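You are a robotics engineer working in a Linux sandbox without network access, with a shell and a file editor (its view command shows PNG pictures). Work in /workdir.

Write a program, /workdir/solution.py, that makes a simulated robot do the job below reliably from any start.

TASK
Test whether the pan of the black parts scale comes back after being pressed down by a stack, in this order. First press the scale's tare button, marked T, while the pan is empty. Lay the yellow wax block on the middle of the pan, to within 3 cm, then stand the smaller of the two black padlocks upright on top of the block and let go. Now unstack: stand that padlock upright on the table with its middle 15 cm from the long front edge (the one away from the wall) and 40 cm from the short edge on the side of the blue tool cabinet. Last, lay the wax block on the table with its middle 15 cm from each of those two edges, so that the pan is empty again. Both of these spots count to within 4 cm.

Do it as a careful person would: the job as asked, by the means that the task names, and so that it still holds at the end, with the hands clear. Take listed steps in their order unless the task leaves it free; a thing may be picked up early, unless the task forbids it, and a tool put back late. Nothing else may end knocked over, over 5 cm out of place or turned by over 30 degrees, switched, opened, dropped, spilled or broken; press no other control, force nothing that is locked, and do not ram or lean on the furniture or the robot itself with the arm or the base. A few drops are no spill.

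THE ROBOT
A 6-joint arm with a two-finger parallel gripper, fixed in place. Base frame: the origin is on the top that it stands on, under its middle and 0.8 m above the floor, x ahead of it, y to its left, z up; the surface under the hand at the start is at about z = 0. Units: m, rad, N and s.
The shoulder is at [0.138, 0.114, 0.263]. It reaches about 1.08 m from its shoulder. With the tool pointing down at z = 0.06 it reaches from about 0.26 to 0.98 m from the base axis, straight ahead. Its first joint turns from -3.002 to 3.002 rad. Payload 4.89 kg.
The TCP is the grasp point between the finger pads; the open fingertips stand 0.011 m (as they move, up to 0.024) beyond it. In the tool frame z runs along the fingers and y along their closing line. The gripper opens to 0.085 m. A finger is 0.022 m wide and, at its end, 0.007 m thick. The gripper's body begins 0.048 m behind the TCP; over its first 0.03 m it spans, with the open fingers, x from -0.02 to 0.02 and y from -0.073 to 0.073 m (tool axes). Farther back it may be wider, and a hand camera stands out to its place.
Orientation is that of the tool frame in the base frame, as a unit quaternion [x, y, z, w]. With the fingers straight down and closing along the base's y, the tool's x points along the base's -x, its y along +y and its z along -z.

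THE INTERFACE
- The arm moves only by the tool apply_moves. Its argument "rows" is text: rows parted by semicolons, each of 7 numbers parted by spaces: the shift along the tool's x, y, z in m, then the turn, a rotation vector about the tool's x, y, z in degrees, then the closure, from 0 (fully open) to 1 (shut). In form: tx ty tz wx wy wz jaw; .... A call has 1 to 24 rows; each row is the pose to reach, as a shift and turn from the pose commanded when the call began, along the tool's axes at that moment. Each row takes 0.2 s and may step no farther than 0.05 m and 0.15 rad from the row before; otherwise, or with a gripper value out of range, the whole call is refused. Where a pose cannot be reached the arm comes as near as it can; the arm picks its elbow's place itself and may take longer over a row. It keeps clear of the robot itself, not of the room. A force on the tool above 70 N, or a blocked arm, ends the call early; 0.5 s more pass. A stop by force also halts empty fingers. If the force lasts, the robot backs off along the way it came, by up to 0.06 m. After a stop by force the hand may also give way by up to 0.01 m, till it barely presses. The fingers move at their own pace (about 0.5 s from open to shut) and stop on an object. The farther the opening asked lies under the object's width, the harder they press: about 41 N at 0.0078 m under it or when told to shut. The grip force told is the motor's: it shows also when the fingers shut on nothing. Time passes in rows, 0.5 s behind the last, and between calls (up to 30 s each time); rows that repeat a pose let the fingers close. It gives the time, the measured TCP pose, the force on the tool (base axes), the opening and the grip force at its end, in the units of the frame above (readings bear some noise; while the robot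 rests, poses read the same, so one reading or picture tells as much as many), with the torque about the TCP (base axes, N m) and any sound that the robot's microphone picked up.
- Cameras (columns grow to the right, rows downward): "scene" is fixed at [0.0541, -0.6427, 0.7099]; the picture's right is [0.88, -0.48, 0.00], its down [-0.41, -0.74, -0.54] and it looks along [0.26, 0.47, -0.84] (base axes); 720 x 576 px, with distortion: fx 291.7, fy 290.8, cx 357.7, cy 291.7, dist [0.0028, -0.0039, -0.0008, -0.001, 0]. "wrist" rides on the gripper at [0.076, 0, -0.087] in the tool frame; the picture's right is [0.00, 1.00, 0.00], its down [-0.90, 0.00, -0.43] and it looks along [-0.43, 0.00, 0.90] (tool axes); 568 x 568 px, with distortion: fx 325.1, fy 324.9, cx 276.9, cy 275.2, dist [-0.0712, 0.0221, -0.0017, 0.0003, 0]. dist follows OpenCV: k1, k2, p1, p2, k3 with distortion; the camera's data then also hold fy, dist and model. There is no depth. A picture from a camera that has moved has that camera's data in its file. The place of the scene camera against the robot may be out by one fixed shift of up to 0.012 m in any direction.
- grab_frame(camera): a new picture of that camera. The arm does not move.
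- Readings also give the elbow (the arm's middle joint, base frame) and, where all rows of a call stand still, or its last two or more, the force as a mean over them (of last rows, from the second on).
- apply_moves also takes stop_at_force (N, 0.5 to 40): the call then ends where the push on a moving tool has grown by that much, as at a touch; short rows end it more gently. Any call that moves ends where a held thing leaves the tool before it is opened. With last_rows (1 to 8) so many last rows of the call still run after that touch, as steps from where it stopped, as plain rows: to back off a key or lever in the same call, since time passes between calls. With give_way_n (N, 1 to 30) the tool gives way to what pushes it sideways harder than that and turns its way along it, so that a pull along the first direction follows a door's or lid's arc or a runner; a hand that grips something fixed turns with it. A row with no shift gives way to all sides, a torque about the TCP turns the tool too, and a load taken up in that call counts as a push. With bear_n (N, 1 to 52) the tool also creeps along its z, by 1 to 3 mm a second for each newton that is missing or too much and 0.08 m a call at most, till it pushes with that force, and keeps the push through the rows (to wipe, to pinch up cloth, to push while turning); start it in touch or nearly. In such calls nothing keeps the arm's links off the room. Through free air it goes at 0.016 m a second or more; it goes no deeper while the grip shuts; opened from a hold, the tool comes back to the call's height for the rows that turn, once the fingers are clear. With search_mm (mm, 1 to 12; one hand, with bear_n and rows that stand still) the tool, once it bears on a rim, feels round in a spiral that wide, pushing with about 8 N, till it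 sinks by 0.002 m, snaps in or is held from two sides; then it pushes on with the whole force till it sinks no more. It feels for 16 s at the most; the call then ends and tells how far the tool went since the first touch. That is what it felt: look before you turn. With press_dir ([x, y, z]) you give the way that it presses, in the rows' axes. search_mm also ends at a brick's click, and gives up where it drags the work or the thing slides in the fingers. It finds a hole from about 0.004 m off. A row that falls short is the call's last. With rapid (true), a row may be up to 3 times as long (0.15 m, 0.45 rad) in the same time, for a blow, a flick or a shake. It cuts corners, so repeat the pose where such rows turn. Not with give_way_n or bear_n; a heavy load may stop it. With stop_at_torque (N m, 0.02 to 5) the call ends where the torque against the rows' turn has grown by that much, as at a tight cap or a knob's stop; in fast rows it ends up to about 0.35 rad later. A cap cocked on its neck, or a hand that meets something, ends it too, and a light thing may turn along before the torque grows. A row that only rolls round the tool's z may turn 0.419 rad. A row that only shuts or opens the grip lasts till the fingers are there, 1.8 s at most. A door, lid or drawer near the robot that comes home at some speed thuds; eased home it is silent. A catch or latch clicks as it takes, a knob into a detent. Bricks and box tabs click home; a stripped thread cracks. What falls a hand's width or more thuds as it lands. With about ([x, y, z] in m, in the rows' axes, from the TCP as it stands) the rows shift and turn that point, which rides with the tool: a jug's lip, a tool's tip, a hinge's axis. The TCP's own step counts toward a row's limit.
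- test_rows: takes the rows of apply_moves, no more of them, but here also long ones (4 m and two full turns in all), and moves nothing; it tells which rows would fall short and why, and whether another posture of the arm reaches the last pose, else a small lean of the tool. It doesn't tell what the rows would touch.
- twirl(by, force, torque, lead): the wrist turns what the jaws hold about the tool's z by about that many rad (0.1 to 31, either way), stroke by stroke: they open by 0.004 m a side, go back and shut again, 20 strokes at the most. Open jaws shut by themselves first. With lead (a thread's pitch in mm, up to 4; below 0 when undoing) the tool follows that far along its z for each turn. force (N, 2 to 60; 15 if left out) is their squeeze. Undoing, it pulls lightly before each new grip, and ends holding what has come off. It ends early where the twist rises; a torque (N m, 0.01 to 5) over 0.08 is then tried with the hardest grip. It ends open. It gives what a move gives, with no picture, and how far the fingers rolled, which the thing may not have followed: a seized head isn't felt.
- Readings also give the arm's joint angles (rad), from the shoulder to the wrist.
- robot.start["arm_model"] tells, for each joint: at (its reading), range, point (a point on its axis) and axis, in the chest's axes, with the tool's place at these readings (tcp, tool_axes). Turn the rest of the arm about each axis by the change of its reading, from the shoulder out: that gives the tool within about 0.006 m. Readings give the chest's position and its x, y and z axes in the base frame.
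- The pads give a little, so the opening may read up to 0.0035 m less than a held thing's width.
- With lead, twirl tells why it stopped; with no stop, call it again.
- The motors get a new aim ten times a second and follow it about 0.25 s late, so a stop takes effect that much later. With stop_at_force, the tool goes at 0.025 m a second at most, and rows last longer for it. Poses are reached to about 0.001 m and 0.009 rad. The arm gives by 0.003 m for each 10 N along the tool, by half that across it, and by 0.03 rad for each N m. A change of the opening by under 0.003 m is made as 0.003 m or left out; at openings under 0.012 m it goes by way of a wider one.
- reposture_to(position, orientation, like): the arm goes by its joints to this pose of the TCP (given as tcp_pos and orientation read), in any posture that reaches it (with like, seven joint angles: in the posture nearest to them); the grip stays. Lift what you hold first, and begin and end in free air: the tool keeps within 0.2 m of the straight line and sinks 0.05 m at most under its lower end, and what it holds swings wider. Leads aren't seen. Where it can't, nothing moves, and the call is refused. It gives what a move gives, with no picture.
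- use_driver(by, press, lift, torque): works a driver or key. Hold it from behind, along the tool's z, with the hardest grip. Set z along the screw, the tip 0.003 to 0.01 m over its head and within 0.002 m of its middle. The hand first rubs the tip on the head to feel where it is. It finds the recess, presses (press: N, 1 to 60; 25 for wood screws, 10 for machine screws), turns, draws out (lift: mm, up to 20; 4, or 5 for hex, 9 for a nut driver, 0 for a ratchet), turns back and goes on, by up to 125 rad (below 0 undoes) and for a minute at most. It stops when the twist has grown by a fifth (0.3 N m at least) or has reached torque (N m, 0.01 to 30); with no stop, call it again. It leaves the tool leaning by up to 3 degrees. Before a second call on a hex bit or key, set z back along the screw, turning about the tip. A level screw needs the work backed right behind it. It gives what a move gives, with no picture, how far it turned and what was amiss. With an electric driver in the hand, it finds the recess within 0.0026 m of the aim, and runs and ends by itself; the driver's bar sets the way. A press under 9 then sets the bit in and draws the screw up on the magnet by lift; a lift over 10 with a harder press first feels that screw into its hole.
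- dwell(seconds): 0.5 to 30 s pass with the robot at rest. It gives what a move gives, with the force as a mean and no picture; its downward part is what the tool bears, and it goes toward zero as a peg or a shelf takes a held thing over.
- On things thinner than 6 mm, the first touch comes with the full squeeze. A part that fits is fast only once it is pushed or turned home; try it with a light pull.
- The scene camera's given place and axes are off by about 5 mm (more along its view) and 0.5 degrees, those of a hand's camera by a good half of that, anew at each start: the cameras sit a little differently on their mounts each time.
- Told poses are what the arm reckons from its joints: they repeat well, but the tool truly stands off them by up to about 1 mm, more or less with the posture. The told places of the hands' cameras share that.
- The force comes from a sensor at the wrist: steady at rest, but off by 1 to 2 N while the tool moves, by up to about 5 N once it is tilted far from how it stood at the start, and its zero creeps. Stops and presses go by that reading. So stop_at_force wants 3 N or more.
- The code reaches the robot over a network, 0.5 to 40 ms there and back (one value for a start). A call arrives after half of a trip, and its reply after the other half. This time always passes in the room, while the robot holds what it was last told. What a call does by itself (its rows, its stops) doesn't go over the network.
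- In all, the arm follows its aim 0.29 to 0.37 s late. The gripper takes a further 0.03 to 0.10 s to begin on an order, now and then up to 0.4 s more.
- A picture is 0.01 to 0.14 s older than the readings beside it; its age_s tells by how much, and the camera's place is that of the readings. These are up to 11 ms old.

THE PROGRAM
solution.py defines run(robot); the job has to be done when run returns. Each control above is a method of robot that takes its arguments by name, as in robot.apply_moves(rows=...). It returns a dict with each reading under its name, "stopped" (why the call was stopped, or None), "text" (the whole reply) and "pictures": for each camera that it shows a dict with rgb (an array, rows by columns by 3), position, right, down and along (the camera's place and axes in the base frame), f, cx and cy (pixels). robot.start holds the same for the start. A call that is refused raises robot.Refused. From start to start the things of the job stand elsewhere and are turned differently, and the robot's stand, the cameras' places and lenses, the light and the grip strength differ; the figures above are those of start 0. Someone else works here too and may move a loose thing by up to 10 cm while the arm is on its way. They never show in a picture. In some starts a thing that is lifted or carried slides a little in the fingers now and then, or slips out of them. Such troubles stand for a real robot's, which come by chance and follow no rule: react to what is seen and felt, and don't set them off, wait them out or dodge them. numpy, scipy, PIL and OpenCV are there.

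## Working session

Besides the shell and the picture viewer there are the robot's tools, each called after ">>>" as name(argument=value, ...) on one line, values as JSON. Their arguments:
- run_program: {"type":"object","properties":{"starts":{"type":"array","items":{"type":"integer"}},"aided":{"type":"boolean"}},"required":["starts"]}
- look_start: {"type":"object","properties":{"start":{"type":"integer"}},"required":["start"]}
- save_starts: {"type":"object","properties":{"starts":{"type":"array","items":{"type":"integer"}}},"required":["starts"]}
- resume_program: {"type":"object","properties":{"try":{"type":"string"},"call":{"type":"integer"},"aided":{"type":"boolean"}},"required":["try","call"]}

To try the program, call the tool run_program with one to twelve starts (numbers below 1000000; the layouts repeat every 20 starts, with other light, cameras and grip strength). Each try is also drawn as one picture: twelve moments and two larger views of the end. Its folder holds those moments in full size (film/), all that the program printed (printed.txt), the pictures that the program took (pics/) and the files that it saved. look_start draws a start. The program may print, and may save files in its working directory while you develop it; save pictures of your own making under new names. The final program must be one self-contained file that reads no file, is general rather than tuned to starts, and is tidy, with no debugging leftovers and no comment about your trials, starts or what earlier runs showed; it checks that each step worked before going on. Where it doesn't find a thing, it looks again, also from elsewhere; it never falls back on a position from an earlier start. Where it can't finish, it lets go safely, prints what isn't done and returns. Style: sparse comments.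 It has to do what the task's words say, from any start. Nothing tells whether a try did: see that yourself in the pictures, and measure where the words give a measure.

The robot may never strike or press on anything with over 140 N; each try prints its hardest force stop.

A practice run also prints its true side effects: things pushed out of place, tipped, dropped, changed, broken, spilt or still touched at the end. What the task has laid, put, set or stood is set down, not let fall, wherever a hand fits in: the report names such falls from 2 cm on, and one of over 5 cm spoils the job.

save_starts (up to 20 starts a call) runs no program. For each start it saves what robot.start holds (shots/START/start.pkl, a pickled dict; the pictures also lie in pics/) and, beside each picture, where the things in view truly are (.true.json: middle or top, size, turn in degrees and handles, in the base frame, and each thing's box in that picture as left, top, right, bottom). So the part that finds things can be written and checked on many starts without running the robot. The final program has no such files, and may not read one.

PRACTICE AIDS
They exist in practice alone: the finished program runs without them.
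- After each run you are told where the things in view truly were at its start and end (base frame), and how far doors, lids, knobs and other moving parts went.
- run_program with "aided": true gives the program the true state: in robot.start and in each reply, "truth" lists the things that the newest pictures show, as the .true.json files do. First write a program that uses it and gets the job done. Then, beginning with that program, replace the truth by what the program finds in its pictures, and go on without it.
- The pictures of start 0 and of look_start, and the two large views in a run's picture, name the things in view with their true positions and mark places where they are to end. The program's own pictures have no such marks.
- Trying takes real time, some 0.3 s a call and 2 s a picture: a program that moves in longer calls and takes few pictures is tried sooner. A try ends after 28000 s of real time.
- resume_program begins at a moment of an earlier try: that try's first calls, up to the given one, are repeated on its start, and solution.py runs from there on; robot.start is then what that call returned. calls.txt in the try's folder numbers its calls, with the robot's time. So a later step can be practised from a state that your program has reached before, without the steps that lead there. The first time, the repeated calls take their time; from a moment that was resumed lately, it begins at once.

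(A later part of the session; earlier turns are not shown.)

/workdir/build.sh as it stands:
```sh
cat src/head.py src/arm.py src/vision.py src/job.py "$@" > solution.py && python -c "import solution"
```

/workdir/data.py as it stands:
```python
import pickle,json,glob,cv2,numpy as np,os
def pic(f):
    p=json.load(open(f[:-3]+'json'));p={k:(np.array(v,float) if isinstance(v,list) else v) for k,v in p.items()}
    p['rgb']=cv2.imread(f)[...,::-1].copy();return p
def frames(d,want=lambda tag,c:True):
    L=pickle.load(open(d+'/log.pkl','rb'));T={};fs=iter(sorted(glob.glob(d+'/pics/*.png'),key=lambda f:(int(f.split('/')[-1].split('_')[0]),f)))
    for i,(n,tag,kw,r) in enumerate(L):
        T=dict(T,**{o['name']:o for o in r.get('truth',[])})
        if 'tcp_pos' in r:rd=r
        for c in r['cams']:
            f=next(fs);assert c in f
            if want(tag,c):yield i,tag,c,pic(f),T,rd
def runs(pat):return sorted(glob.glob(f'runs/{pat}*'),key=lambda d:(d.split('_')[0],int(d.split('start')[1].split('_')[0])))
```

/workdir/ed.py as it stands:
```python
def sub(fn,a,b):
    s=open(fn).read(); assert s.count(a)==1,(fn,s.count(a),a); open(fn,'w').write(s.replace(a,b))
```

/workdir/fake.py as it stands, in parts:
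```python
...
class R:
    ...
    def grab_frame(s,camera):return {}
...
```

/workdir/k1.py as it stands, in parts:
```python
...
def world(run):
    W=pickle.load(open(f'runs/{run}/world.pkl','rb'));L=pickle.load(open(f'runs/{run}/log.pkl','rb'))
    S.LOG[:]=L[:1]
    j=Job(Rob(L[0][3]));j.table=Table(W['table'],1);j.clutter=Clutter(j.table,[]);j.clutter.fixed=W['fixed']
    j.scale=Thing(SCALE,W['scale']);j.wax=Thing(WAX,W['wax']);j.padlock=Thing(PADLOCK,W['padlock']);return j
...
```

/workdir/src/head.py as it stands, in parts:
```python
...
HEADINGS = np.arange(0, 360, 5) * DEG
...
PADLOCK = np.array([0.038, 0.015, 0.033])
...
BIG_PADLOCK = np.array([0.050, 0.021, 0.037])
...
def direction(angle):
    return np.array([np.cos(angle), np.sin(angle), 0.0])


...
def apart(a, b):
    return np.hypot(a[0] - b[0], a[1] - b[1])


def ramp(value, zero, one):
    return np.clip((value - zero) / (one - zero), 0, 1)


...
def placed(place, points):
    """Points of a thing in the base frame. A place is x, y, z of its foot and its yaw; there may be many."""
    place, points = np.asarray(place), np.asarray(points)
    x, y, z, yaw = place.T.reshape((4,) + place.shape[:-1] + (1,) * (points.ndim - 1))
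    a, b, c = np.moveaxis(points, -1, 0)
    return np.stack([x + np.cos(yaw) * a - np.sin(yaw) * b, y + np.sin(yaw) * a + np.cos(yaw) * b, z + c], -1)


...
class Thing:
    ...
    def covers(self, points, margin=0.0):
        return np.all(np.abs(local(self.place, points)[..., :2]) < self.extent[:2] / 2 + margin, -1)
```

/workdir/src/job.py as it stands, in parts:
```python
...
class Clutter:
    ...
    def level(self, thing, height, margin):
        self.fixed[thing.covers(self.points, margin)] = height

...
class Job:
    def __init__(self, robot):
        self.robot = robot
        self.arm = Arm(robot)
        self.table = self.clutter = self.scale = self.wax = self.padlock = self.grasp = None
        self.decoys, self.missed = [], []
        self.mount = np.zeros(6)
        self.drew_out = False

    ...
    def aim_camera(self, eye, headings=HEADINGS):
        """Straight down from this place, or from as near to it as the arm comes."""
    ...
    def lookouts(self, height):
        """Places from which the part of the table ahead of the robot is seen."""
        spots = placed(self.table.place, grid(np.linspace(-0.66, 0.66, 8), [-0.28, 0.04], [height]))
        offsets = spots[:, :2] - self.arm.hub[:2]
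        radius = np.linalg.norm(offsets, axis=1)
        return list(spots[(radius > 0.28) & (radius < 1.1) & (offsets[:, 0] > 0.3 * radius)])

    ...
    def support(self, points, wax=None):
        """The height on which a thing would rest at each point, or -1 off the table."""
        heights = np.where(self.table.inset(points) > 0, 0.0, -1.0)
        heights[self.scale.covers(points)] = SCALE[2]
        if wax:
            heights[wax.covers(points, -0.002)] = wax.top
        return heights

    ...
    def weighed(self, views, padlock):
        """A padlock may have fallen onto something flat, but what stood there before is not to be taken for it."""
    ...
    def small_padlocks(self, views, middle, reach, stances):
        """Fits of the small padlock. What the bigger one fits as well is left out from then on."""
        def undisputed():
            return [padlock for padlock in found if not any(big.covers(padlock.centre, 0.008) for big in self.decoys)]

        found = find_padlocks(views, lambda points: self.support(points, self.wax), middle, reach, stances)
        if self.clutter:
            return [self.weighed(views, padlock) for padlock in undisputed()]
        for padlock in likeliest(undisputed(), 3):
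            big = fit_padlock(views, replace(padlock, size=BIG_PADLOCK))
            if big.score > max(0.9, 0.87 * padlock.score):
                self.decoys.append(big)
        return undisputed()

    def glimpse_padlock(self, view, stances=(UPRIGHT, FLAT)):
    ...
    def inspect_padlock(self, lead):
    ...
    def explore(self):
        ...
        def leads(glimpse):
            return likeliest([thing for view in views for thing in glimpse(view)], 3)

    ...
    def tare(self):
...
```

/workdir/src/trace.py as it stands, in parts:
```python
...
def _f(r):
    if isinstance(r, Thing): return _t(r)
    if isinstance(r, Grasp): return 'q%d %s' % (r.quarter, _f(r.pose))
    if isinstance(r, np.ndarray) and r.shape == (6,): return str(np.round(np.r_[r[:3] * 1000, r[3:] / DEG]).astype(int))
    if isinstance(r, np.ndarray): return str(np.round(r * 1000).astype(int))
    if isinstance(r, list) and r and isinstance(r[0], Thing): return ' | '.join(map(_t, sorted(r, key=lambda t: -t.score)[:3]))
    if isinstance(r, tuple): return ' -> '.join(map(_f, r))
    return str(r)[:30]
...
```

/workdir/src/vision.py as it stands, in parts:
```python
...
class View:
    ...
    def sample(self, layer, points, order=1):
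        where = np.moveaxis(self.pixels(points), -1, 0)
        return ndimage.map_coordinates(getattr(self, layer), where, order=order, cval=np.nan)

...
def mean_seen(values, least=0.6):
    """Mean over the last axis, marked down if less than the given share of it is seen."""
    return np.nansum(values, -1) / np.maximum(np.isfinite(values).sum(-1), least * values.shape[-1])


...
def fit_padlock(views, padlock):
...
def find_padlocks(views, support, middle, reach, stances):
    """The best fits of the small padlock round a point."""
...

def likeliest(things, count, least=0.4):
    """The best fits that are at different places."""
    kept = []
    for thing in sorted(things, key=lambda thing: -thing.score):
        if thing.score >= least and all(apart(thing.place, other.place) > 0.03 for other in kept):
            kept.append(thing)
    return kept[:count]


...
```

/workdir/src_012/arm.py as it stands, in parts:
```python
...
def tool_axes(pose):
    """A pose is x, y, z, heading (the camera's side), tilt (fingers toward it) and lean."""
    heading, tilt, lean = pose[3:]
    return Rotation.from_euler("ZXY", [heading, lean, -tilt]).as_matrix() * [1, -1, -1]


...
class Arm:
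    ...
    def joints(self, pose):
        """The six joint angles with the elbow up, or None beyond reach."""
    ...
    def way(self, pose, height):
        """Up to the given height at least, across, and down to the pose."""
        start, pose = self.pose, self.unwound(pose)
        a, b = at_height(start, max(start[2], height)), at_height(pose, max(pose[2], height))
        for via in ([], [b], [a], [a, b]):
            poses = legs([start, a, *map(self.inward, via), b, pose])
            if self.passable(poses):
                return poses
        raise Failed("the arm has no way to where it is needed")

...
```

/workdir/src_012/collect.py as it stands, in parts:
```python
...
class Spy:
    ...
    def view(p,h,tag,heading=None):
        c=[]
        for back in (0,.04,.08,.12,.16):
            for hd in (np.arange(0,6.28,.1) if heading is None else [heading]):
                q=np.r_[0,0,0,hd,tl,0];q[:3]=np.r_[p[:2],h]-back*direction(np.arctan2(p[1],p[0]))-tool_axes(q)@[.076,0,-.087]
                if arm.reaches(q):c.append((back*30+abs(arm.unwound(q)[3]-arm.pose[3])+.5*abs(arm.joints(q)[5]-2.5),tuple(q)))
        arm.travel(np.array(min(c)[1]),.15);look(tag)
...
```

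```bash
cd /workdir && sed -n 300,600p src/job.py
```

```text
                                   [self.padlock] if leads is None else leads)
        return self.padlock

    def survey(self):
        scenes, views = [View(self.robot.start["pictures"]["scene"], focal=110)], []
        for side in (0, -0.25, 0.25):
            views.append(self.look(AHEAD + [0, side, 0.36]))
            scenes.append(View(self.picture("scene"), focal=110))
            self.table = find_table(scenes + views)
            if self.table:
                break
        else:
            raise Failed("the table was not found")
        visited = [views[-1].eye]
        while spots := [spot for spot in self.lookouts(0.36) if all(apart(spot, seen) > 0.1 for seen in visited)]:
            visited.append(min(spots, key=lambda spot: apart(spot, visited[-1]) + apart(spot, self.arm.hub)))
            views.append(self.look(visited[-1]))
            self.table = find_table(scenes + views) or self.table
        self.table.end = cabinet_end(scenes + views, self.table)
        if not self.table.end:
            raise Failed("the blue tool cabinet was not found")
        for inset in (0.1, 0.25, None):
            self.table, clearness = fit_table(views, self.table)
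            if clearness > 0.3:
                return views
            if inset:
                views.append(self.look(self.table.point(inset, inset) + 0.4 * UP))
        raise Failed("the table's edges were not found")

    def explore(self):
        self.calibrate()
        views = self.survey()

        def leads(glimpse):
            return likeliest([thing for view in views for thing in glimpse(view)], 3)

        self.scale = self.locate("scale", find_scale, self.inspect_scale, leads(find_scale))
        self.wax = best_of(leads(self.glimpse_wax), 0.75) or self.find_wax([])
        self.find_padlock(leads(lambda view: self.glimpse_padlock(view, [UPRIGHT])))
        self.clutter = Clutter(self.table, views)
        self.clutter.level(self.scale, 0, 0.025)
        self.clutter.level(self.scale, SCALE[2], 0.003)
        self.clutter.fixed[self.clutter.distance(placed(self.scale.place, BUTTON)) < 0.016] = BUTTON[2] + 0.008
        self.clutter.level(self.padlock, 0, 0.016)
        for big in self.decoys:
            if not self.scale.covers(big.centre, 0.04):
                self.clutter.level(big, 2 * big.top, 0.008)

    # handling

    def strain(self, pose, *openings, spare=1.0):
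        """A cost for how deep the hand would reach into other things."""
        if not self.allowed(pose, spare):
            return np.inf
        return 3000 * max(self.depth(pose, np.vstack([hand_points(opening) for opening in openings])), 0)

    def depth(self, pose, points):
        housings = self.arm.wrist(pose)[:, None] + grid([-0.04, 0, 0.04], [-0.04, 0, 0.04], [-0.065])
        points = np.r_[pose[:3] + points @ tool_axes(pose).T, housings.reshape(-1, 3)]
        return (self.clutter.below(points, self.clutter.heights) - points[:, 2]).max()

    def free_spot(self, thing):
        """A place nearby with bare wood all round, where the hand can turn freely."""
        clutter = self.clutter
        return clutter.cheapest(clutter.distance(thing.place) + 10 * np.maximum(0.09 - clutter.room(), 0)
                                + 10 * np.maximum(abs(clutter.distance(self.arm.hub) - 0.58) - 0.12, 0)
                                + (clutter.distance(self.table.point(*PADLOCK_SPOT)) < 0.08))

    def touch_pose(self, point):
        """A pose in which the edge of the shut fingers meets a point."""
        poses = [np.r_[point, heading, 32 * DEG, 0] for heading in HEADINGS]
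        poses = [np.r_[point - tool_axes(pose) @ [-0.011, 0, fingertip(0)], pose[3:]] for pose in poses]
        poses = [self.arm.unwound(pose) for pose in poses if self.allowed(pose, 1.2)]
        if not poses:
            raise Failed("the fingertips do not reach there")
        return min(poses, key=lambda pose: self.strain(at_height(pose, pose[2] + 0.01), 0) + abs(pose[3] - self.arm.pose[3])
                   + 3 * (not self.allowed(pose, 3)))

    def draw_out(self, padlock):
        """Slides a hemmed-in padlock under the fingertips to where it has room."""
        arm, clutter = self.arm, self.clutter
        way, room = clutter.distance(padlock.place), clutter.room(SCALE[2] * self.scale.covers(padlock.centre))
        shift = clutter.cheapest(way + 4 * np.maximum(0.065 - room, 0) + (way > 0.05))[:2] - padlock.place[:2]
        aim = self.touch_pose(np.r_[padlock.place[:2], padlock.top])
        arm.grip(0)
        arm.travel(at_height(aim, aim[2] + 0.03), HIGH)
        if arm.vertical(aim[2] - 0.012, 0.1, stop_at_force=4):
            arm.follow(eased([arm.pose, arm.pose + np.r_[shift, 0, 0, 0, 0]], 0.1),
                       bear_n=6, press_dir=(-UP @ arm.axes).tolist())
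        arm.vertical(HIGH)

    def best_release(self, grasp, spot):
        heading = self.arm.unwound(grasp.pose)[3]

        def cost(pose):
            strain = self.strain(pose, grasp.opening, spare=1.4)
            if strain < np.inf and grasp.thing.lying and not grasp.rights:
                laid = replace(grasp.thing, place=np.r_[spot, pose[3] - grasp.quarter * np.pi / 2])
                again = grasp_of(laid, 2, 0.002, STEEP)
                strain += self.strain(again.pose, again.opening, spare=2.0)
            if strain == np.inf:
                return strain
            return strain + abs(self.arm.unwound(pose)[3] - heading) + 3 * (not self.allowed(pose, 2.5))

        return min(((cost(pose), pose) for pose in (grasp.release(spot, turn) for turn in HEADINGS)),
                   key=lambda option: option[0])

    def plan(self, thing, spot):
        """The best pair of a grasp and a pose to let go in."""
        best, least = None, np.inf
        for cost, grasp in grasps(thing):
            if cost >= least:
                break
            cost += self.strain(grasp.pose, grasp.opening, grasp.width)
            cost += sum(25 for pose in self.missed
                        if apart(pose, grasp.pose) < 0.02 and abs(np.sin(pose[3] - grasp.pose[3])) < 0.3)
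            if cost < least:
                extra, release = self.best_release(grasp, spot)
                if cost + extra < least:
                    best, least = (grasp, release), cost + extra
        if best is None:
            raise Failed("the thing lies where the hand cannot take it")
        return best

    def approach(self, thing, spot):
        """Hovers over the thing until it is seen where the hand is aimed. None if it has gone."""
        for _ in range(5):
            grasp, release = self.plan(thing, spot)
            self.arm.travel(at_height(grasp.pose, grasp.pose[2] + 0.06),
                            HIGH if apart(grasp.pose, self.arm.pose) > 0.02
                            or abs(wrap(grasp.pose[3] - self.arm.pose[3])) > 0.3 else 0)
            view = self.snap()
            if not view.shows(thing.centre, 0.012):
                return grasp, release
            if thing.size is WAX:
                seen = best_of(self.glimpse_wax(view), 0.6)
            else:
                seen = best_of([fit_padlock([view], thing)], 0.3 * thing.score)
            if not seen:
                return None
            still = apart(seen.place, thing.place) < 0.004 and abs(np.sin(seen.place[3] - thing.place[3])) < 0.12
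            if still:
                return grasp, release
            thing.place = seen.place
        return None

    def holding(self):
        return self.grasp is not None and self.arm.reading["grip_width"] > self.arm.opening + 0.002

    def take(self, grasp):
        arm = self.arm
        arm.grip(grasp.opening)
        if arm.line(grasp.pose, stop_at_force=6):
            if arm.position[2] > grasp.pose[2] + 0.007:
                return False
            arm.vertical(arm.position[2] + 0.003)
        width = arm.grip(max(grasp.width - 0.009, 0))
        if not arm.opening + 0.002 < width < grasp.width + 0.003:
            return False
        self.grasp = grasp
        return True

    def low_path(self, start, end):
        """Poses along the safest route; the wrist does most of its turning where the arm is not stretched."""
        arm, clutter = self.arm, self.clutter
        radius, to_button = clutter.distance(arm.hub), clutter.distance(placed(self.scale.place, BUTTON))
        farthest = max(apart(start, arm.hub), apart(end, arm.hub), 0.85)
        barred = (radius < 0.36) | (radius > farthest) | (self.table.from_wall(clutter.points) < WALL_GAP + 0.04)
        way = clutter.route(start, end, 30 * barred + 20 * np.exp(-to_button / 0.03))
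        x, y = (way - arm.hub[:2]).T
        swing = np.arctan2(y, x) - np.arctan2(arm.side, np.hypot(x, y))
        swing -= swing[0]
        share = np.cumsum(ramp(np.hypot(x, y), 0.85, 0.7) + 0.02)
        share = ramp(share, share[0], share[-1])
        path = start + share[:, None] * (end - start)
        path[:, :2], path[:, 4] = way, start[4]
        path[:, 3] += swing - share * swing[-1]
        return np.r_[path, np.linspace(path[-1], end, 8)]

    def carry(self, release):
        """Low over the table to just above the release. False if the thing is lost."""
        arm, grasp = self.arm, self.grasp
        start, end = arm.pose, arm.unwound(release)
        path = self.low_path(start, end)
        if arm.passable(path):
            load = grasp.held + grid(*[(-1, 0, 1)] * 3) * [0.04, 0.04, grasp.thing.size[2] / 2] @ tool_axes(grasp.pose)
            points = np.r_[hand_points(grasp.opening), load]
            heights = ndimage.maximum_filter1d([pose[2] + self.depth(pose, points) + 0.025 for pose in path], 7)
            path[:, 2] = ndimage.uniform_filter1d(np.maximum(heights, 0.075), 5)
            poses = legs([start, path[0]]) + eased(path, 0.5)
        else:
            poses = arm.way(at_height(end, HIGH), HIGH)
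        stopped = arm.follow(poses + legs([poses[-1], at_height(end, end[2] + 0.016)]))
        return not stopped and self.holding()

    def set_down(self, z):
        stopped = self.arm.vertical(z, 0.1, stop_at_force=4)
        return "force" in str(stopped) and self.holding()

    def let_go(self, opening):
        self.arm.grip(opening)
        self.grasp = None
        self.arm.vertical(HIGH)

    def transfer(self, thing, spot):
        """True if the thing was brought to the spot and set down there."""
        self.clutter.occupy(other for other in (self.wax, self.padlock) if other is not thing)
        aim = self.approach(thing, self.free_spot(thing) if thing.lying else spot)
        if not aim:
            return False
        grasp, release = aim
        hemmed_in = self.strain(grasp.pose, grasp.opening + 0.004) or any(
            apart(pose, grasp.pose) < 0.02 for pose in self.missed)
        self.drew_out = thing.stance in (FLAT, PROPPED) and hemmed_in and not self.drew_out
        if self.drew_out:
            self.draw_out(thing)
            return False
        if not self.take(grasp):
            self.missed.append(grasp.pose)
            self.let_go(grasp.opening)
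            return False
        done = self.carry(release) and self.set_down(release[2] - 0.015)
        centre = self.arm.position + self.arm.axes @ grasp.held
        thing.place = np.r_[centre[:2], spot[2] if done and not thing.lying else 0, thing.place[3]]
        self.let_go(grasp.opening)
        return done

    def put(self, find, spot, tolerance, set_down=False):
        for _ in range(14):
            thing = find()
            if set_down and not thing.lying and apart(thing.place, spot) < tolerance and abs(thing.place[2] - spot[2]) < 0.014:
                return
            set_down = self.transfer(thing, spot)
        raise Failed("it would not come to rest in its place")

    def make_safe(self):
        if self.holding():
            self.set_down(0.015)
        self.let_go(self.grasp.opening if self.grasp else self.arm.opening)

    # the steps

    def tare(self):
        arm = self.arm
        if self.scale.covers(self.wax.centre, 0.02) or self.scale.covers(self.padlock.centre):
            raise Failed("the pan is not empty")
        aim = self.touch_pose(placed(self.scale.place, BUTTON))
        arm.grip(0)
        arm.travel(at_height(aim, 0.08), HIGH)
        for ahead, aside, force in ((0, 0, 12), (0, 0, 25), (5, 0, 25), (-5, 0, 25), (0, 6, 25), (0, -6, 25), (0, 0, 40)):
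            pose = aim + np.r_[turn_z(aim[3]) @ [ahead, aside, 0] / 1000, 0, 0, 0]
            arm.travel(at_height(pose, pose[2] + 0.012), 0.08)
            arm.vertical(pose[2] - 0.022, 0.08, stop_at_force=force)
            if "click" in str(arm.reading.get("heard")):
                arm.vertical(HIGH)
                return
            arm.vertical(pose[2] + 0.012)
        raise Failed("the button did not click")

    def stack(self):
        pan = placed(self.scale.place, PAN)
        for _ in range(3):
            self.put(self.find_wax, pan, 0.016)
            self.put(self.find_padlock, self.wax.place[:3] + WAX[2] * UP, 0.018)
            self.wax = best_of(self.glimpse_wax(self.snap()), 0.6) or self.find_wax()
            if apart(self.wax.place, pan) < 0.025:
                return
            self.put(self.find_padlock, self.free_spot(self.padlock), 0.04)
        raise Failed("the block did not stay on the middle of the pan")

    def unstack(self):
        for set_down in (False, True):
            self.put(self.find_padlock, self.table.point(*PADLOCK_SPOT), 0.02 + 0.008 * set_down, set_down)
            self.put(self.find_wax, self.table.point(*WAX_SPOT), 0.02 + 0.008 * set_down, set_down)


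def run(robot):
    job = Job(robot)
    steps = [("find the things", job.explore), ("press the tare button", job.tare),
             ("stack the block and the padlock on the pan", job.stack), ("unstack them onto their spots", job.unstack)]
    for index, (_, step) in enumerate(steps):
        try:
            step()
        except (Failed, robot.Refused) as trouble:
            print(f"Not done: {'; '.join(name for name, _ in steps[index:])}. Reason: {trouble}.")
            job.make_safe()
            return
    print("Done.")
```

```bash
cd /workdir && cat e14.py r14.py e15.py k1.py src/trace.py src/stress.py; ls runs | tail -40; df -h . | tail -1
```

```text
import sys,os,re
os.environ['OMP_NUM_THREADS']='1';os.environ['OPENBLAS_NUM_THREADS']='1'
from k1 import *
from data import frames,runs
import multiprocessing as mp
cv2.setNumThreads(1)
def one(d):
    if not os.path.exists(d+'/trace.txt'):return []
    j=world(d[5:]);W=pickle.load(open(d+'/world.pkl','rb'))
    if 'mount' not in W:
        W['mount']=mount_error([f[3] for f in itertools.islice(frames(d),18) if f[2]=='wrist']);pickle.dump(W,open(d+'/world.pkl','wb'))
    j.mount=W['mount'];want={int(l.split()[1][1:]) for l in open(d+'/trace.txt') if 'inspect_padlock' in l}
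    j.decoys=[Thing(BIG_PADLOCK,np.r_[placed(j.table.place,[.235,.037,0]),-37*DEG])]
    F=[];seen=[];out=[]
    for k,f in enumerate(itertools.islice(frames(d),330)):
        F=F[-2:]+[f]
        if k not in want:continue
        T=f[4];t=T['small padlock'];eye=F[0][3]['position'];key=np.r_[eye[:2],t['centre']] if apart(eye,t['centre'])<.15 else np.r_[eye[:2],0,0,0]
        if any(np.abs(key-o).max()<(.012 if key[2] else .06) for o in seen):continue
        seen.append(key);V=[]
        for g in F: j.arm.reading=g[5];V.append(j.hand_view(g[3]))
        w=T['wax block'];j.wax=Thing(WAX,np.r_[w['centre'][:2],w['foot_top_z'][0],w['yaw']*DEG])
        t0=time.process_time();found=j.small_padlocks(V,V[0].eye,.15,STANCES)
        out.append((d[5:],k,t,apart(eye,t['centre']),found,bool(j.scale.covers(np.array(t['centre']))),time.process_time()-t0))
    return out
if __name__=='__main__':
    R=sum(mp.Pool(2).map(one,sum([runs(p) for p in sys.argv[1:]],[]),1),[]);pickle.dump(R,open('e14.pkl','wb'))
from k1 import *
R=pickle.load(open('e14.pkl','rb'));G=collections.defaultdict(list);FP=[]
for run,k,t,dist,found,onscale,dt in R:
    c=t['centre'];near=[f for f in found if apart(f.place,c)<.04];far=[f for f in found if apart(f.place,c)>=.04]
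    if far: b=max(far,key=lambda f:f.score);FP.append((b.score,run[2:3]+run[9:],k,S._t(b)))
    if dist>.06:continue
    b=max(near,key=lambda f:f.score,default=None)
    kind=('up' if t['tilt']<5 else 'ly' if t['tilt']>85 else 'prop')+('W' if c[2]>.05 else 'S' if onscale else 'T')
    G[kind].append(b.score if b else 0)
    alt=max([f.score for f in near if b and f.lying!=b.lying],default=0);G['alt'+kind].append(alt/(b.score if b else 1))
    if not b or apart(b.place,c)>.005 or b.lying!=(t['tilt']>30) or b.score<.95 or b.stance in(PROPPED,ON_EDGE): print(run,k,kind,S._t(b),c,t['tilt'])
for k,v in sorted(G.items()):print(k,len(v),np.round(np.percentile(v,[0,50,100]),2))
for f in sorted(FP)[::-1][:14]:print(f[1:])
print('cpu',np.percentile([r[-1] for r in R],[50,100]))
# explore-phase check on the survey pictures and all inspections, without the clutter map
import sys,os
os.environ['OMP_NUM_THREADS']='1';os.environ['OPENBLAS_NUM_THREADS']='1'
from k1 import *
from data import frames,runs
import multiprocessing as mp
cv2.setNumThreads(1)
def one(d):
    if not os.path.exists(d+'/trace.txt'):return ''
    j=world(d[5:]);W=pickle.load(open(d+'/world.pkl','rb'));j.mount=W['mount'];j.clutter=None;tp=j.padlock.place;sc=j.scale
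    tr=open(d+'/trace.txt').readlines();ks=int([l for l in tr if 'inspect_scale' in l][0].split()[1][1:]);want=[int(l.split()[1][1:]) for l in tr[:[i for i,l in enumerate(tr) if 'explore' in l][0]] if 'inspect_padlock' in l]
    found=[];F=[];o='';rs=[];rb=[];bp=placed(j.table.place,[.235,.037,0])
    for k,f in enumerate(itertools.islice(frames(d),max(want)+1)):
        F=F[-2:]+[f]
        if f[2]=='wrist' and (6 if d[5:8]>='012' else 2)<=k<ks-1:
            j.arm.reading=f[5];j.scale=None;v=j.hand_view(f[3]);j.scale=sc;j.decoys,old=[],j.decoys
            raw=find_padlocks([v],j.support,v.eye,.2,[UPRIGHT])
            for p in likeliest(raw,3):
                b=fit_padlock([v],replace(p,size=BIG_PADLOCK))
                if apart(p.place,tp)<.02: rs.append(b.score/p.score)
                if apart(p.place,bp)<.03: rb.append((round(b.score/p.score,2),round(b.score,2)))
            j.decoys=old;found+=j.glimpse_padlock(v,[UPRIGHT])
        if k in want:
            V=[]
            for g in F: j.arm.reading=g[5];V.append(j.hand_view(g[3]))
            b=best_of(j.small_padlocks(V,V[0].eye,.15,STANCES[:2]),.6)
            if b:o+=' %s%.2f'%('+' if apart(b.place,tp)<.02 else 'FALSE%s'%S._f(b.place[:2]),b.score)
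    return '%s leads %s small<=%.2f big>=%s | %s'%(d[5:],['%s%.2f'%('+' if apart(l.place,tp)<.02 else 'B' if apart(l.place,bp)<.03 else '-',l.score) for l in likeliest(found,3)],max(rs,default=0),tuple(map(float,min(rb,default=(0,0)))),o)
if __name__=='__main__':
    print('\n'.join(filter(None,mp.Pool(2).map(one,sum([runs(p) for p in sys.argv[1:]],[]),1))))
import pickle,sys,time,collections,numpy as np
from solution import *
import solution as S
class Rob:
    Refused=ZeroDivisionError
    def __init__(s,start): s.start=start
def world(run):
    W=pickle.load(open(f'runs/{run}/world.pkl','rb'));L=pickle.load(open(f'runs/{run}/log.pkl','rb'))
    S.LOG[:]=L[:1]
    j=Job(Rob(L[0][3]));j.table=Table(W['table'],1);j.clutter=Clutter(j.table,[]);j.clutter.fixed=W['fixed']
    j.scale=Thing(SCALE,W['scale']);j.wax=Thing(WAX,W['wax']);j.padlock=Thing(PADLOCK,W['padlock']);return j
if __name__=='__main__':
  rng=np.random.default_rng(0)
  for run in ['009_start12','009_start19','009_start2','009_start14']:
    j=world(run);pan=placed(j.scale.place,PAN);C=collections.Counter();p0=j.padlock.place.copy();w0=j.wax.place.copy()
    def trial(name,thing,spot):
        j.clutter.occupy(o for o in (j.wax,j.padlock) if o is not thing)
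        t=time.time()
        try: g,r=j.plan(thing,j.free_spot(thing) if thing.lying else spot)
        except Failed: C[name,'noplan']+=1;print(name,'noplan',S._t(thing));return
        ok=j.arm.passable(j.low_path(j.arm.unwound(g.pose),j.arm.unwound(r)))
        st=j.strain(g.pose,g.opening,g.width)
        C[name,'low' if ok else 'high']+=1
        if not ok or st>9 or time.time()-t>3: print(name,ok,S._t(thing),S._f((g,r)),'depth %.0f'%(st/3),'t%.1f'%(time.time()-t))
    for k in range(12):
        j.padlock=Thing(PADLOCK,np.r_[p0[:3],rng.uniform(0,3.14)])
        j.wax.place=np.r_[j.table.point(rng.uniform(.08,.5),rng.uniform(.05,.24)),rng.uniform(0,3.14)];trial('wax',j.wax,pan)
        j.wax.place=np.r_[pan,rng.uniform(115,135)*DEG];trial('pad',j.padlock,pan+WAX[2]*UP)
        j.padlock=Thing(PADLOCK,np.r_[pan+WAX[2]*UP,rng.uniform(110,140)*DEG]);trial('unpad',j.padlock,j.table.point(*PADLOCK_SPOT))
        j.padlock=Thing(PADLOCK,np.r_[j.table.point(rng.uniform(.1,.17),rng.uniform(.15,.38)),rng.uniform(0,6.28)],FLAT);trial('lying',j.padlock,pan)
        j.padlock=Thing(PADLOCK,np.r_[placed(j.scale.place,[rng.uniform(-.04,0),rng.uniform(-.09,-.06),.018]),rng.uniform(0,6.28)],FLAT);trial('lyscale',j.padlock,pan)
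    print(run,dict(C))


import pickle, time, traceback
LOG = []; TR = []
def _t(t): return None if t is None else '%s%s %.2f' % (np.round(t.place * [1000, 1000, 1000, 1 / DEG]).astype(int), {UPRIGHT: '', FLAT: ' lying', PROPPED: ' lyingP', ON_EDGE: ' lyingE'}[t.stance], t.score)
def _f(r):
    if isinstance(r, Thing): return _t(r)
    if isinstance(r, Grasp): return 'q%d %s' % (r.quarter, _f(r.pose))
    if isinstance(r, np.ndarray) and r.shape == (6,): return str(np.round(np.r_[r[:3] * 1000, r[3:] / DEG]).astype(int))
    if isinstance(r, np.ndarray): return str(np.round(r * 1000).astype(int))
    if isinstance(r, list) and r and isinstance(r[0], Thing): return ' | '.join(map(_t, sorted(r, key=lambda t: -t.score)[:3]))
    if isinstance(r, tuple): return ' -> '.join(map(_f, r))
    return str(r)[:30]
def _wrap(name):
    f = getattr(Job, name)
    def g(self, *a, **k):
        r = f(self, *a, **k)
        TR.append('%3d p%d t%.0f %s: %s%s' % (len(LOG) - 1, sum(len(l[3]['cams']) for l in LOG) - 1, self.arm.reading.get('t', 0), name, _f(r), ' w=%.4f %s' % (self.arm.reading['grip_width'], str(self.arm.reading.get('stopped'))[-40:]) if name in ('take', 'carry', 'set_down') else ''))
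        if name == 'explore':
            TR.append('mount %s corner %s wax %s padlock %s decoys %s' % (np.round(self.mount * 1000, 1), _f(self.table.point(0, 0)), _t(self.wax), _t(self.padlock), [_t(d) for d in self.decoys]))
            pickle.dump(dict(table=self.table.place, fixed=self.clutter.fixed, scale=self.scale.place, wax=self.wax.place, padlock=self.padlock.place, mount=self.mount), open('world.pkl', 'wb'))
        return r
    setattr(Job, name, g)
for _n in 'draw_out explore inspect_scale inspect_wax inspect_padlock small_padlocks plan approach take carry set_down tare put'.split(): _wrap(_n)
class Spy:
    def __init__(s, robot):
        s.r = robot; s.start = robot.start; s.Refused = robot.Refused; s.note('start', {}, robot.start)
    def note(s, n, kw, r):
        d = {k: v for k, v in r.items() if k != 'pictures'}; d['cams'] = list(r.get('pictures', {}))
        LOG.append((n, '', kw, d)); return r
    def __getattr__(s, n):
        return lambda **kw: s.note(n, kw, getattr(s.r, n)(**kw))
_run = run
def run(robot):
    try: _run(Spy(robot))
    except Exception: print(traceback.format_exc()[-900:])
    finally:
        pickle.dump(LOG, open('log.pkl', 'wb')); open('trace.txt', 'w').write('\n'.join(TR) + '\n')


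_carry, _follow, ST = Job.carry, Arm.follow, dict(on=False, n=0, rng=None)
def carry(self, release):
    if ST['rng'] is None: ST['rng'] = np.random.default_rng(int(self.robot.start['pictures']['wrist']['rgb'].sum()))
    g = self.grasp; wax = g.thing.size is WAX
    ST['on'] = self if ST['n'] < 5 and not g.thing.lying and ST['rng'].random() < (0.35 if wax else 0.7) else False
    try: return _carry(self, release)
    finally: ST['on'] = False
def follow(self, poses, **o):
    job = ST['on']
    if not job: return _follow(self, poses, **o)
    ST['on'] = False; rng = ST['rng']; P = np.array(poses)
    d = np.linalg.norm(P[:, :2] - placed(job.scale.place, PAN)[:2], axis=1)
    w = 1.0 * ((d > 0.015) & (d < 0.19)) + 0.7 * (job.clutter.below(P[:, :3], job.clutter.room()) < 0.025) * (d > 0.3) + 0.01
    w[:3] = 0; w[-2:] = 0
    if not w.sum(): return _follow(self, poses, **o)
    k = rng.choice(len(P), p=w / w.sum()); ST['n'] += 1
    a = max(k - 4, 0)
    if _follow(self, poses[:a]): return 'lost'
    position, axes = self.position, self.axes; rows = []; wide = rng.random() < 0.6
    for i in range(a, min(k + 2, len(P))):
        p = P[i].copy(); op = self.opening
        if wide: p[2] += 0.005 * (i - a); p[5] += 0.05 * (i - a) * (1 if k % 2 else -1) * (job.grasp.thing.size is not WAX)
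        if i == k or (wide and i > k): op = min(job.grasp.width + (0.03 if wide else 0.004), OPEN)
        rows.append(np.r_[(p[:3] - position) @ axes, Rotation.from_matrix(axes.T @ tool_axes(p)).as_rotvec(degrees=True), 1 - op / OPEN])
    self.reading = self.robot.apply_moves(rows='; '.join(' '.join('%.5f' % v for v in r) for r in rows))
    TR.append('DROPPED')
    return 'dropped'
Job.carry, Arm.follow = carry, follow
007_start24
007_start25
007_start27
007_start29
007_start33
008_start0
008_start12
009_start1
009_start12
009_start14
009_start19
009_start2
009_start27
009_start29
009_start3
009_start4
009_start41
009_start6
009_start8
010_start61
010_start63
010_start64
010_start65
010_start67
010_start69
010_start70
010_start71
010_start73
010_start75
010_start76
010_start77
011_start75
012_start61
012_start69
012_start75
012_start78
012_start80
012_start82
012_start87
012_start96
/dev/vda        252G  3.6G   78G   5% /
```

```bash
cd /workdir && cp -r src src_013pre && cat ed.py && cat > /tmp/p1.py <<'EOF'
from ed import sub
J='src/job.py'
sub(J,'''        """Fits of the small padlock. What the bigger one fits as well is left out from then on."""
        def undisputed():
            return [padlock for padlock in found if not any(big.covers(padlock.centre, 0.008) for big in self.decoys)]

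        found = find_padlocks(views, lambda points: self.support(points, self.wax), middle, reach, stances)
        if self.clutter:
            return [self.weighed(views, padlock) for padlock in undisputed()]
        for padlock in likeliest(undisputed(), 3):
            big = fit_padlock(views, replace(padlock, size=BIG_PADLOCK))
            if big.score > max(0.9, 0.87 * padlock.score):
                self.decoys.append(big)
        return undisputed()
''','''        """Fits of the small padlock, without those that the bigger one explains as well."""
        def without(bigger):
            return [padlock for padlock in found if not any(big.covers(padlock.centre, 0.008) for big in bigger)]

        found = find_padlocks(views, lambda points: self.support(points, self.wax), middle, reach, stances)
        if self.clutter:
            return [self.weighed(views, padlock) for padlock in without(self.bigger)]
        found = [replace(padlock, score=padlock.score * on_bare_wood(views, padlock)) for padlock in found]
        bigger = [big for padlock in likeliest(found, 3)
                  if (big := fit_padlock(views, replace(padlock, size=BIG_PADLOCK))).score > 0.87 * padlock.score]
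        self.bigger += bigger
        return without(bigger)
''')
sub(J,"self.decoys, self.missed = [], []","self.bigger, self.missed = [], []")
sub(J,'''        for big in self.decoys:
            if not self.scale.covers(big.centre, 0.04):
                self.clutter.level(big, 2 * big.top, 0.008)
''','''        self.bigger = likeliest([big for big in self.bigger if apart(big.place, self.padlock.place) > 0.04], 1, 0.9)
        for big in self.bigger:
            self.clutter.level(big, 2 * big.top, 0.008)
''')
sub('src/vision.py','''def likeliest(''','''def on_bare_wood(views, thing):
    """1 if wood shows round a thing, down to a half if it is part of something larger."""
    ring = placed(thing.place, [0.045 * direction(angle) for angle in HEADINGS])
    return 0.5 + 0.5 * ramp(mean_seen(np.concatenate([view.sample("warm", ring) for view in views]), 0.3), 0.3, 0.65)


def likeliest(''')
sub('src/arm.py',"for via in ([], [b], [a], [a, b]):","for via in ([], [b], [a], [a, b], np.linspace(a, b, 5)):")
EOF
PYTHONPATH=. python /tmp/p1.py && sed -i 's/self\.decoys/self.bigger/g' src/trace.py && sed -i 's/j\.decoys/j.bigger/g' e14.py e15.py && grep -l decoys *.py; sh build.sh src/trace.py && tail -5 src/vision.py && cat mkres.py sum.py
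cat > w1.py <<'EOF'
from k1 import *
rng=np.random.default_rng(0)
for run in ['009_start12','009_start19','009_start2','009_start14']:
    j=world(run);arm=j.arm;C=collections.Counter()
    def setpose(p):
        q=arm.joints(p);arm.reading=dict(arm.reading,tcp_pos=p[:3],orientation=Rotation.from_matrix(tool_axes(p)).as_quat());arm.reading['joint angles']=[q[0],q[1],0,*q[2:]]
    def travel(p,h):
        arm.way(p,h);setpose(p)
    arm.travel=travel
    for k in range(150):
        if k%2: eye=j.lookouts(.3)[rng.integers(len(j.lookouts(.3)))]
        else: eye=placed(j.table.place,[rng.uniform(-.4,.78),rng.uniform(-.43,.43),.235])
        a=arm.pose
        try: j.aim_camera(eye);C['ok']+=1
        except Failed as e: C[str(e)]+=1;print(S._f(a),S._f(eye))
    print(run,C)
EOF
time python w1.py
```

```text
def sub(fn,a,b):
    s=open(fn).read(); assert s.count(a)==1,(fn,s.count(a),a); open(fn,'w').write(s.replace(a,b))
solution.py
    return kept[:count]


def best_of(things, least):
    return next(iter(likeliest(things, 1, least)), None)
import sys,pickle,base64,os,numpy as np
run,code=sys.argv[1:3]
W=pickle.load(open(f'runs/{run}/world.pkl','rb'));W['start']={k:v for k,v in pickle.load(open(f'runs/{run}/log.pkl','rb'))[0][3].items() if k!='truth'}
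import zlib
src='''

import pickle,base64,zlib
def run(robot):
    W=pickle.loads(zlib.decompress(base64.b64decode(%r)))
    robot.start=W['start'];j=Job(robot);j.arm.reading=robot.dwell(seconds=0.5);j.arm.opening=min(OPEN,j.arm.reading['grip_width'])
    j.table=Table(W['table'],1);j.clutter=Clutter(j.table,[]);j.clutter.fixed=W['fixed'];j.mount=W.get('mount',j.mount)
    j.scale=Thing(SCALE,W['scale']);j.wax=Thing(WAX,W['wax']);j.padlock=Thing(PADLOCK,W['padlock']);pan=placed(j.scale.place,PAN)
%s
'''%(base64.b64encode(zlib.compress(pickle.dumps(W))),'\n'.join('    '+l for l in code.split('\n')))
open('src/res.py','w').write(src);os.system('sh build.sh src/res.py src/trace.py')
import sys,re,pickle,numpy as np
from data import runs
import os
for d in runs(sys.argv[1]):
    if not os.path.exists(d+'/trace.txt'): print(d,'no trace'); continue
    L=open(d+'/trace.txt').read().split('\n');o=''
    for l in L:
        if l=='DROPPED':o+='!'
        elif ' draw_out' in l:o+='D'
        elif ' take: False' in l:o+='T'
        elif ' carry: False' in l:o+='C'
        elif ' set_down: False' in l:o+='S'
        elif ' set_down: True' in l:o+='.'
        elif ' approach: None' in l:o+='A'
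        elif ' put:' in l:o+='|'
        elif 'inspect_' in l and not l.endswith('True'):o+='?'
        elif 'inspect_padlock' in l and 'lying' in l:o+='L'
        elif ' approach: q' in l:
            m=re.search(r'q(\d) \[(.*?)\]',l);v=list(map(int,m[2].split()))
            if v[4]!=27 or v[5] or int(m[1])%2:o+='(q%s,%d,%d)'%(m[1],v[4],v[5])
    sc=[float(l.split()[-3]) for l in L if 'inspect_padlock' in l and l.endswith('True')]
    print(d[5:],o,'minpad',min(sc,default=0))
009_start12 Counter({'ok': 150})
009_start19 Counter({'ok': 150})
009_start2 Counter({'ok': 150})
009_start14 Counter({'ok': 150})
real	0m12.467s
user	0m12.599s
sys	0m0.052s
```

View /workdir/start0/pics/000_scene.png

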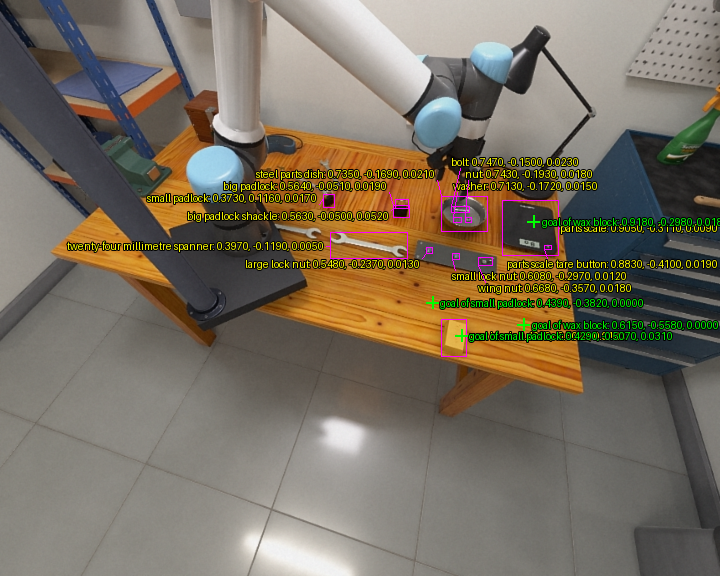

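```bash
cd /workdir && python - <<'EOF'
from ed import sub
sub('e14.py',"        t0=time.process_time()","        j.padlock=Thing(PADLOCK,np.r_[t['centre'][:2],0,0])\n        t0=time.process_time()")
EOF
time python e15.py 009 010 012
```

```text
009_start2 leads ['+1.29', '-0.59', '-0.54'] small<=0.85 big>=(0.98, 1.0) |  +1.16
009_start6 leads ['+1.15', '-0.54', '-0.51'] small<=0.74 big>=(0.95, 0.8) |  +1.00
009_start8 leads ['+1.13', '-0.58'] small<=0.72 big>=(1.11, 1.06) |  +1.09
009_start12 leads ['+1.05', 'B1.01', '-0.60'] small<=0.70 big>=(0.6, 0.61) |  +1.11
009_start14 leads ['+1.41', '-0.69', '-0.51'] small<=0.67 big>=(1.02, 1.36) |  +1.17
009_start19 leads ['+1.27', '-0.58', '-0.53'] small<=0.80 big>=(1.04, 1.06) |  +1.08
009_start27 leads ['+1.35', '-1.11', '-0.98'] small<=1.21 big>=(0.73, 0.43) |  +1.11
009_start29 leads ['+1.25', '-0.59', '-0.53'] small<=0.70 big>=(1.1, 1.42) |  +1.24
010_start61 leads ['+0.98', '-0.80', '-0.54'] small<=0.67 big>=(0.98, 1.07) |  +1.09
010_start63 leads ['+1.29', '-0.80', '-0.61'] small<=0.68 big>=(1.08, 1.36) |  +1.08
010_start64 leads ['+1.07', '-0.68', '-0.49'] small<=0.73 big>=(0.97, 0.91) |  +1.15
010_start65 leads ['+1.15', '-0.57', '-0.49'] small<=0.70 big>=(1.05, 1.4) |  +1.16
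010_start67 leads ['+1.43', 'B1.05', '-0.50'] small<=0.77 big>=(0.74, 0.78) |  +1.14
010_start69 leads ['+1.23', '-0.78', '-0.69'] small<=0.67 big>=(0.93, 0.83) |  +1.09 +1.13 +1.10
010_start70 leads ['+1.26', '-0.60', '-0.52'] small<=0.72 big>=(1.01, 0.9) |  +1.08
010_start71 leads ['+1.09', '-0.81', '-0.66'] small<=0.63 big>=(1.01, 1.07) |  +1.21
010_start73 leads ['+1.40', '-0.56', '-0.56'] small<=0.75 big>=(1.13, 1.07) |  +1.06
010_start75 leads ['+1.08'] small<=0.72 big>=(1.05, 0.97) |  +1.05
010_start76 leads ['+1.10', '-0.55', '-0.45'] small<=0.67 big>=(1.05, 1.39) |  +1.15
010_start77 leads ['+1.13', '-0.89', '-0.46'] small<=0.73 big>=(0.95, 0.92) |  +1.13
012_start61 leads ['+0.97', '-0.54', '-0.40'] small<=0.70 big>=(0.99, 1.12) |  +1.04
012_start69 leads ['+1.29', '-0.71', '-0.70'] small<=0.67 big>=(0.98, 0.91) |  +1.11
012_start75 leads ['+0.97'] small<=0.72 big>=(1.02, 1.06) |  +1.03
012_start78 leads ['+1.39', '-0.56', '-0.45'] small<=0.71 big>=(1.11, 1.39) |  +1.17
012_start80 leads ['+1.21', '-0.61', '-0.58'] small<=0.75 big>=(1.03, 1.19) |  +1.14
012_start82 leads ['+1.26', '-0.51', '-0.51'] small<=0.87 big>=(1.03, 1.44) |  +1.15
012_start87 leads ['+0.99', '-0.58', '-0.55'] small<=0.66 big>=(0.98, 1.01) |  +1.06
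012_start96 leads ['+1.06', '-0.53', '-0.45'] small<=0.65 big>=(1.11, 1.12) |  +1.13
real	2m4.744s
user	4m0.427s
sys	0m2.321s
```

```bash
cd /workdir && time python e14.py 009 010 012 && python r14.py
```

```text
010_start71 30 lyT [ 474 -153    0  216] lying 0.83 [0.473, -0.152, 0.009] 86
012_start75 34 propT [ 843 -506    0   45] lyingP 0.97 [0.842, -0.505, 0.013] 70
012_start75 38 propT [ 842 -506    0   44] lyingP 1.00 [0.842, -0.505, 0.013] 70
012_start75 76 propT [ 818 -480    0   52] lyingP 1.25 [0.817, -0.479, 0.013] 70
012_start78 44 propS [ 881 -296   18   26] lyingP 1.20 [0.881, -0.297, 0.033] 59
012_start78 52 propS [ 881 -296   18  384] lyingP 1.20 [0.881, -0.297, 0.033] 59
012_start78 56 propS [ 881 -296   18  385] lyingP 1.20 [0.881, -0.297, 0.033] 59
012_start78 146 propS [ 882 -294   18   26] lyingP 1.14 [0.881, -0.297, 0.033] 59
012_start78 191 propS [ 882 -297   18  385] lyingP 1.18 [0.881, -0.297, 0.033] 59
012_start80 47 lyT [ 597 -473    0  320] lyingE 0.87 [0.597, -0.472, 0.019] 90
012_start80 51 lyT [ 597 -473    0  321] lyingE 0.87 [0.597, -0.472, 0.019] 90
altlyS 9 [0.   0.37 0.43]
altlyT 15 [0.31 0.36 0.79]
altpropS 5 [0.45 0.49 0.55]
altpropT 3 [0.47 0.58 0.6 ]
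altupS 1 [0.4 0.4 0.4]
altupT 62 [0.37 0.42 0.52]
altupW 30 [0.   0.37 0.46]
lyS 9 [0.96 1.22 1.46]
lyT 15 [0.83 1.32 1.48]
propS 5 [1.14 1.2  1.2 ]
propT 3 [0.97 1.   1.25]
upS 1 [1.24 1.24 1.24]
upT 62 [1.   1.17 1.33]
upW 30 [1.2  1.31 1.41]
('069', 102, '[119 129   0  20] lyingP 0.77')
('278', 225, '[ 910 -304   18  105] lyingE 0.63')
('280', 90, '[ 877 -331   18  156] lyingE 0.62')
('919', 190, '[ 850 -401   18  118] lyingE 0.61')
('261', 49, '[ 882 -374   18   34] lyingE 0.61')
('919', 42, '[ 830 -246    0   56] 0.61')
('261', 88, '[ 935 -466   18   48] lying 0.59')
('282', 32, '[ 914 -353   18  154] lyingE 0.58')
('069', 22, '[1093 -151    0   47] 0.58')
('063', 16, '[383 194   0 276] lyingE 0.56')
('261', 103, '[ 862 -282    0   50] 0.56')
('282', 36, '[ 908 -350   18  179] lyingE 0.53')
('061', 47, '[ 866 -277    0   57] 0.53')
('914', 19, '[408 187   9 296] lyingE 0.51')
cpu [2.81132194 6.70610442]
real	5m27.472s
user	10m42.205s
sys	0m3.443s
```

```bash
cd /workdir && time python k1.py
```

```text
009_start12 {('wax', 'low'): 12, ('pad', 'low'): 12, ('unpad', 'low'): 12, ('lying', 'low'): 12, ('lyscale', 'low'): 12}
009_start19 {('wax', 'low'): 12, ('pad', 'low'): 12, ('unpad', 'low'): 12, ('lying', 'low'): 12, ('lyscale', 'low'): 12}
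009_start2 {('wax', 'low'): 12, ('pad', 'low'): 12, ('unpad', 'low'): 12, ('lying', 'low'): 12, ('lyscale', 'low'): 12}
009_start14 {('wax', 'low'): 12, ('pad', 'low'): 12, ('unpad', 'low'): 12, ('lying', 'low'): 12, ('lyscale', 'low'): 12}
real	0m25.307s
user	0m25.104s
sys	0m0.248s
```

```bash
cd /workdir && cat > src/exp3.py <<'EOF'


_find = Job.find_padlock
def find_padlock(self, leads=None):
    extra = [Thing(PADLOCK, np.r_[placed(self.table.place, [.235, .037, 0]), 0])] + list(leads[1:])
    r = _find(self, leads)
    print('found', np.round(r.place * 1000)[:2], round(r.score, 2))
    for i, lead in enumerate(extra):
        n = len(self.bigger)
        got, sure = self.inspect_padlock(lead)
        print('lead', np.round(lead.place * 1000)[:2], round(lead.score, 2), '->', got and (np.round(got.place * 1000)[:2], round(float(got.score), 2)), sure)
    return r
Job.find_padlock = find_padlock
_vertical = Arm.vertical
def vertical(self, *a, **k):
    r = _vertical(self, *a, **k)
    if 'click' in str(self.reading.get('heard')):
        g = self.robot.grab_frame(camera='scene')
        print('click', self.reading['heard'], self.reading['force'], self.reading['tcp_pos'])
        self.robot.grab_frame(camera='wrist')
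    return r
Arm.vertical = vertical
def run(robot):
    job = Job(robot); job.explore(); job.tare()
EOF
sh build.sh src/exp3.py src/trace.py
```

```text
(no output)
```

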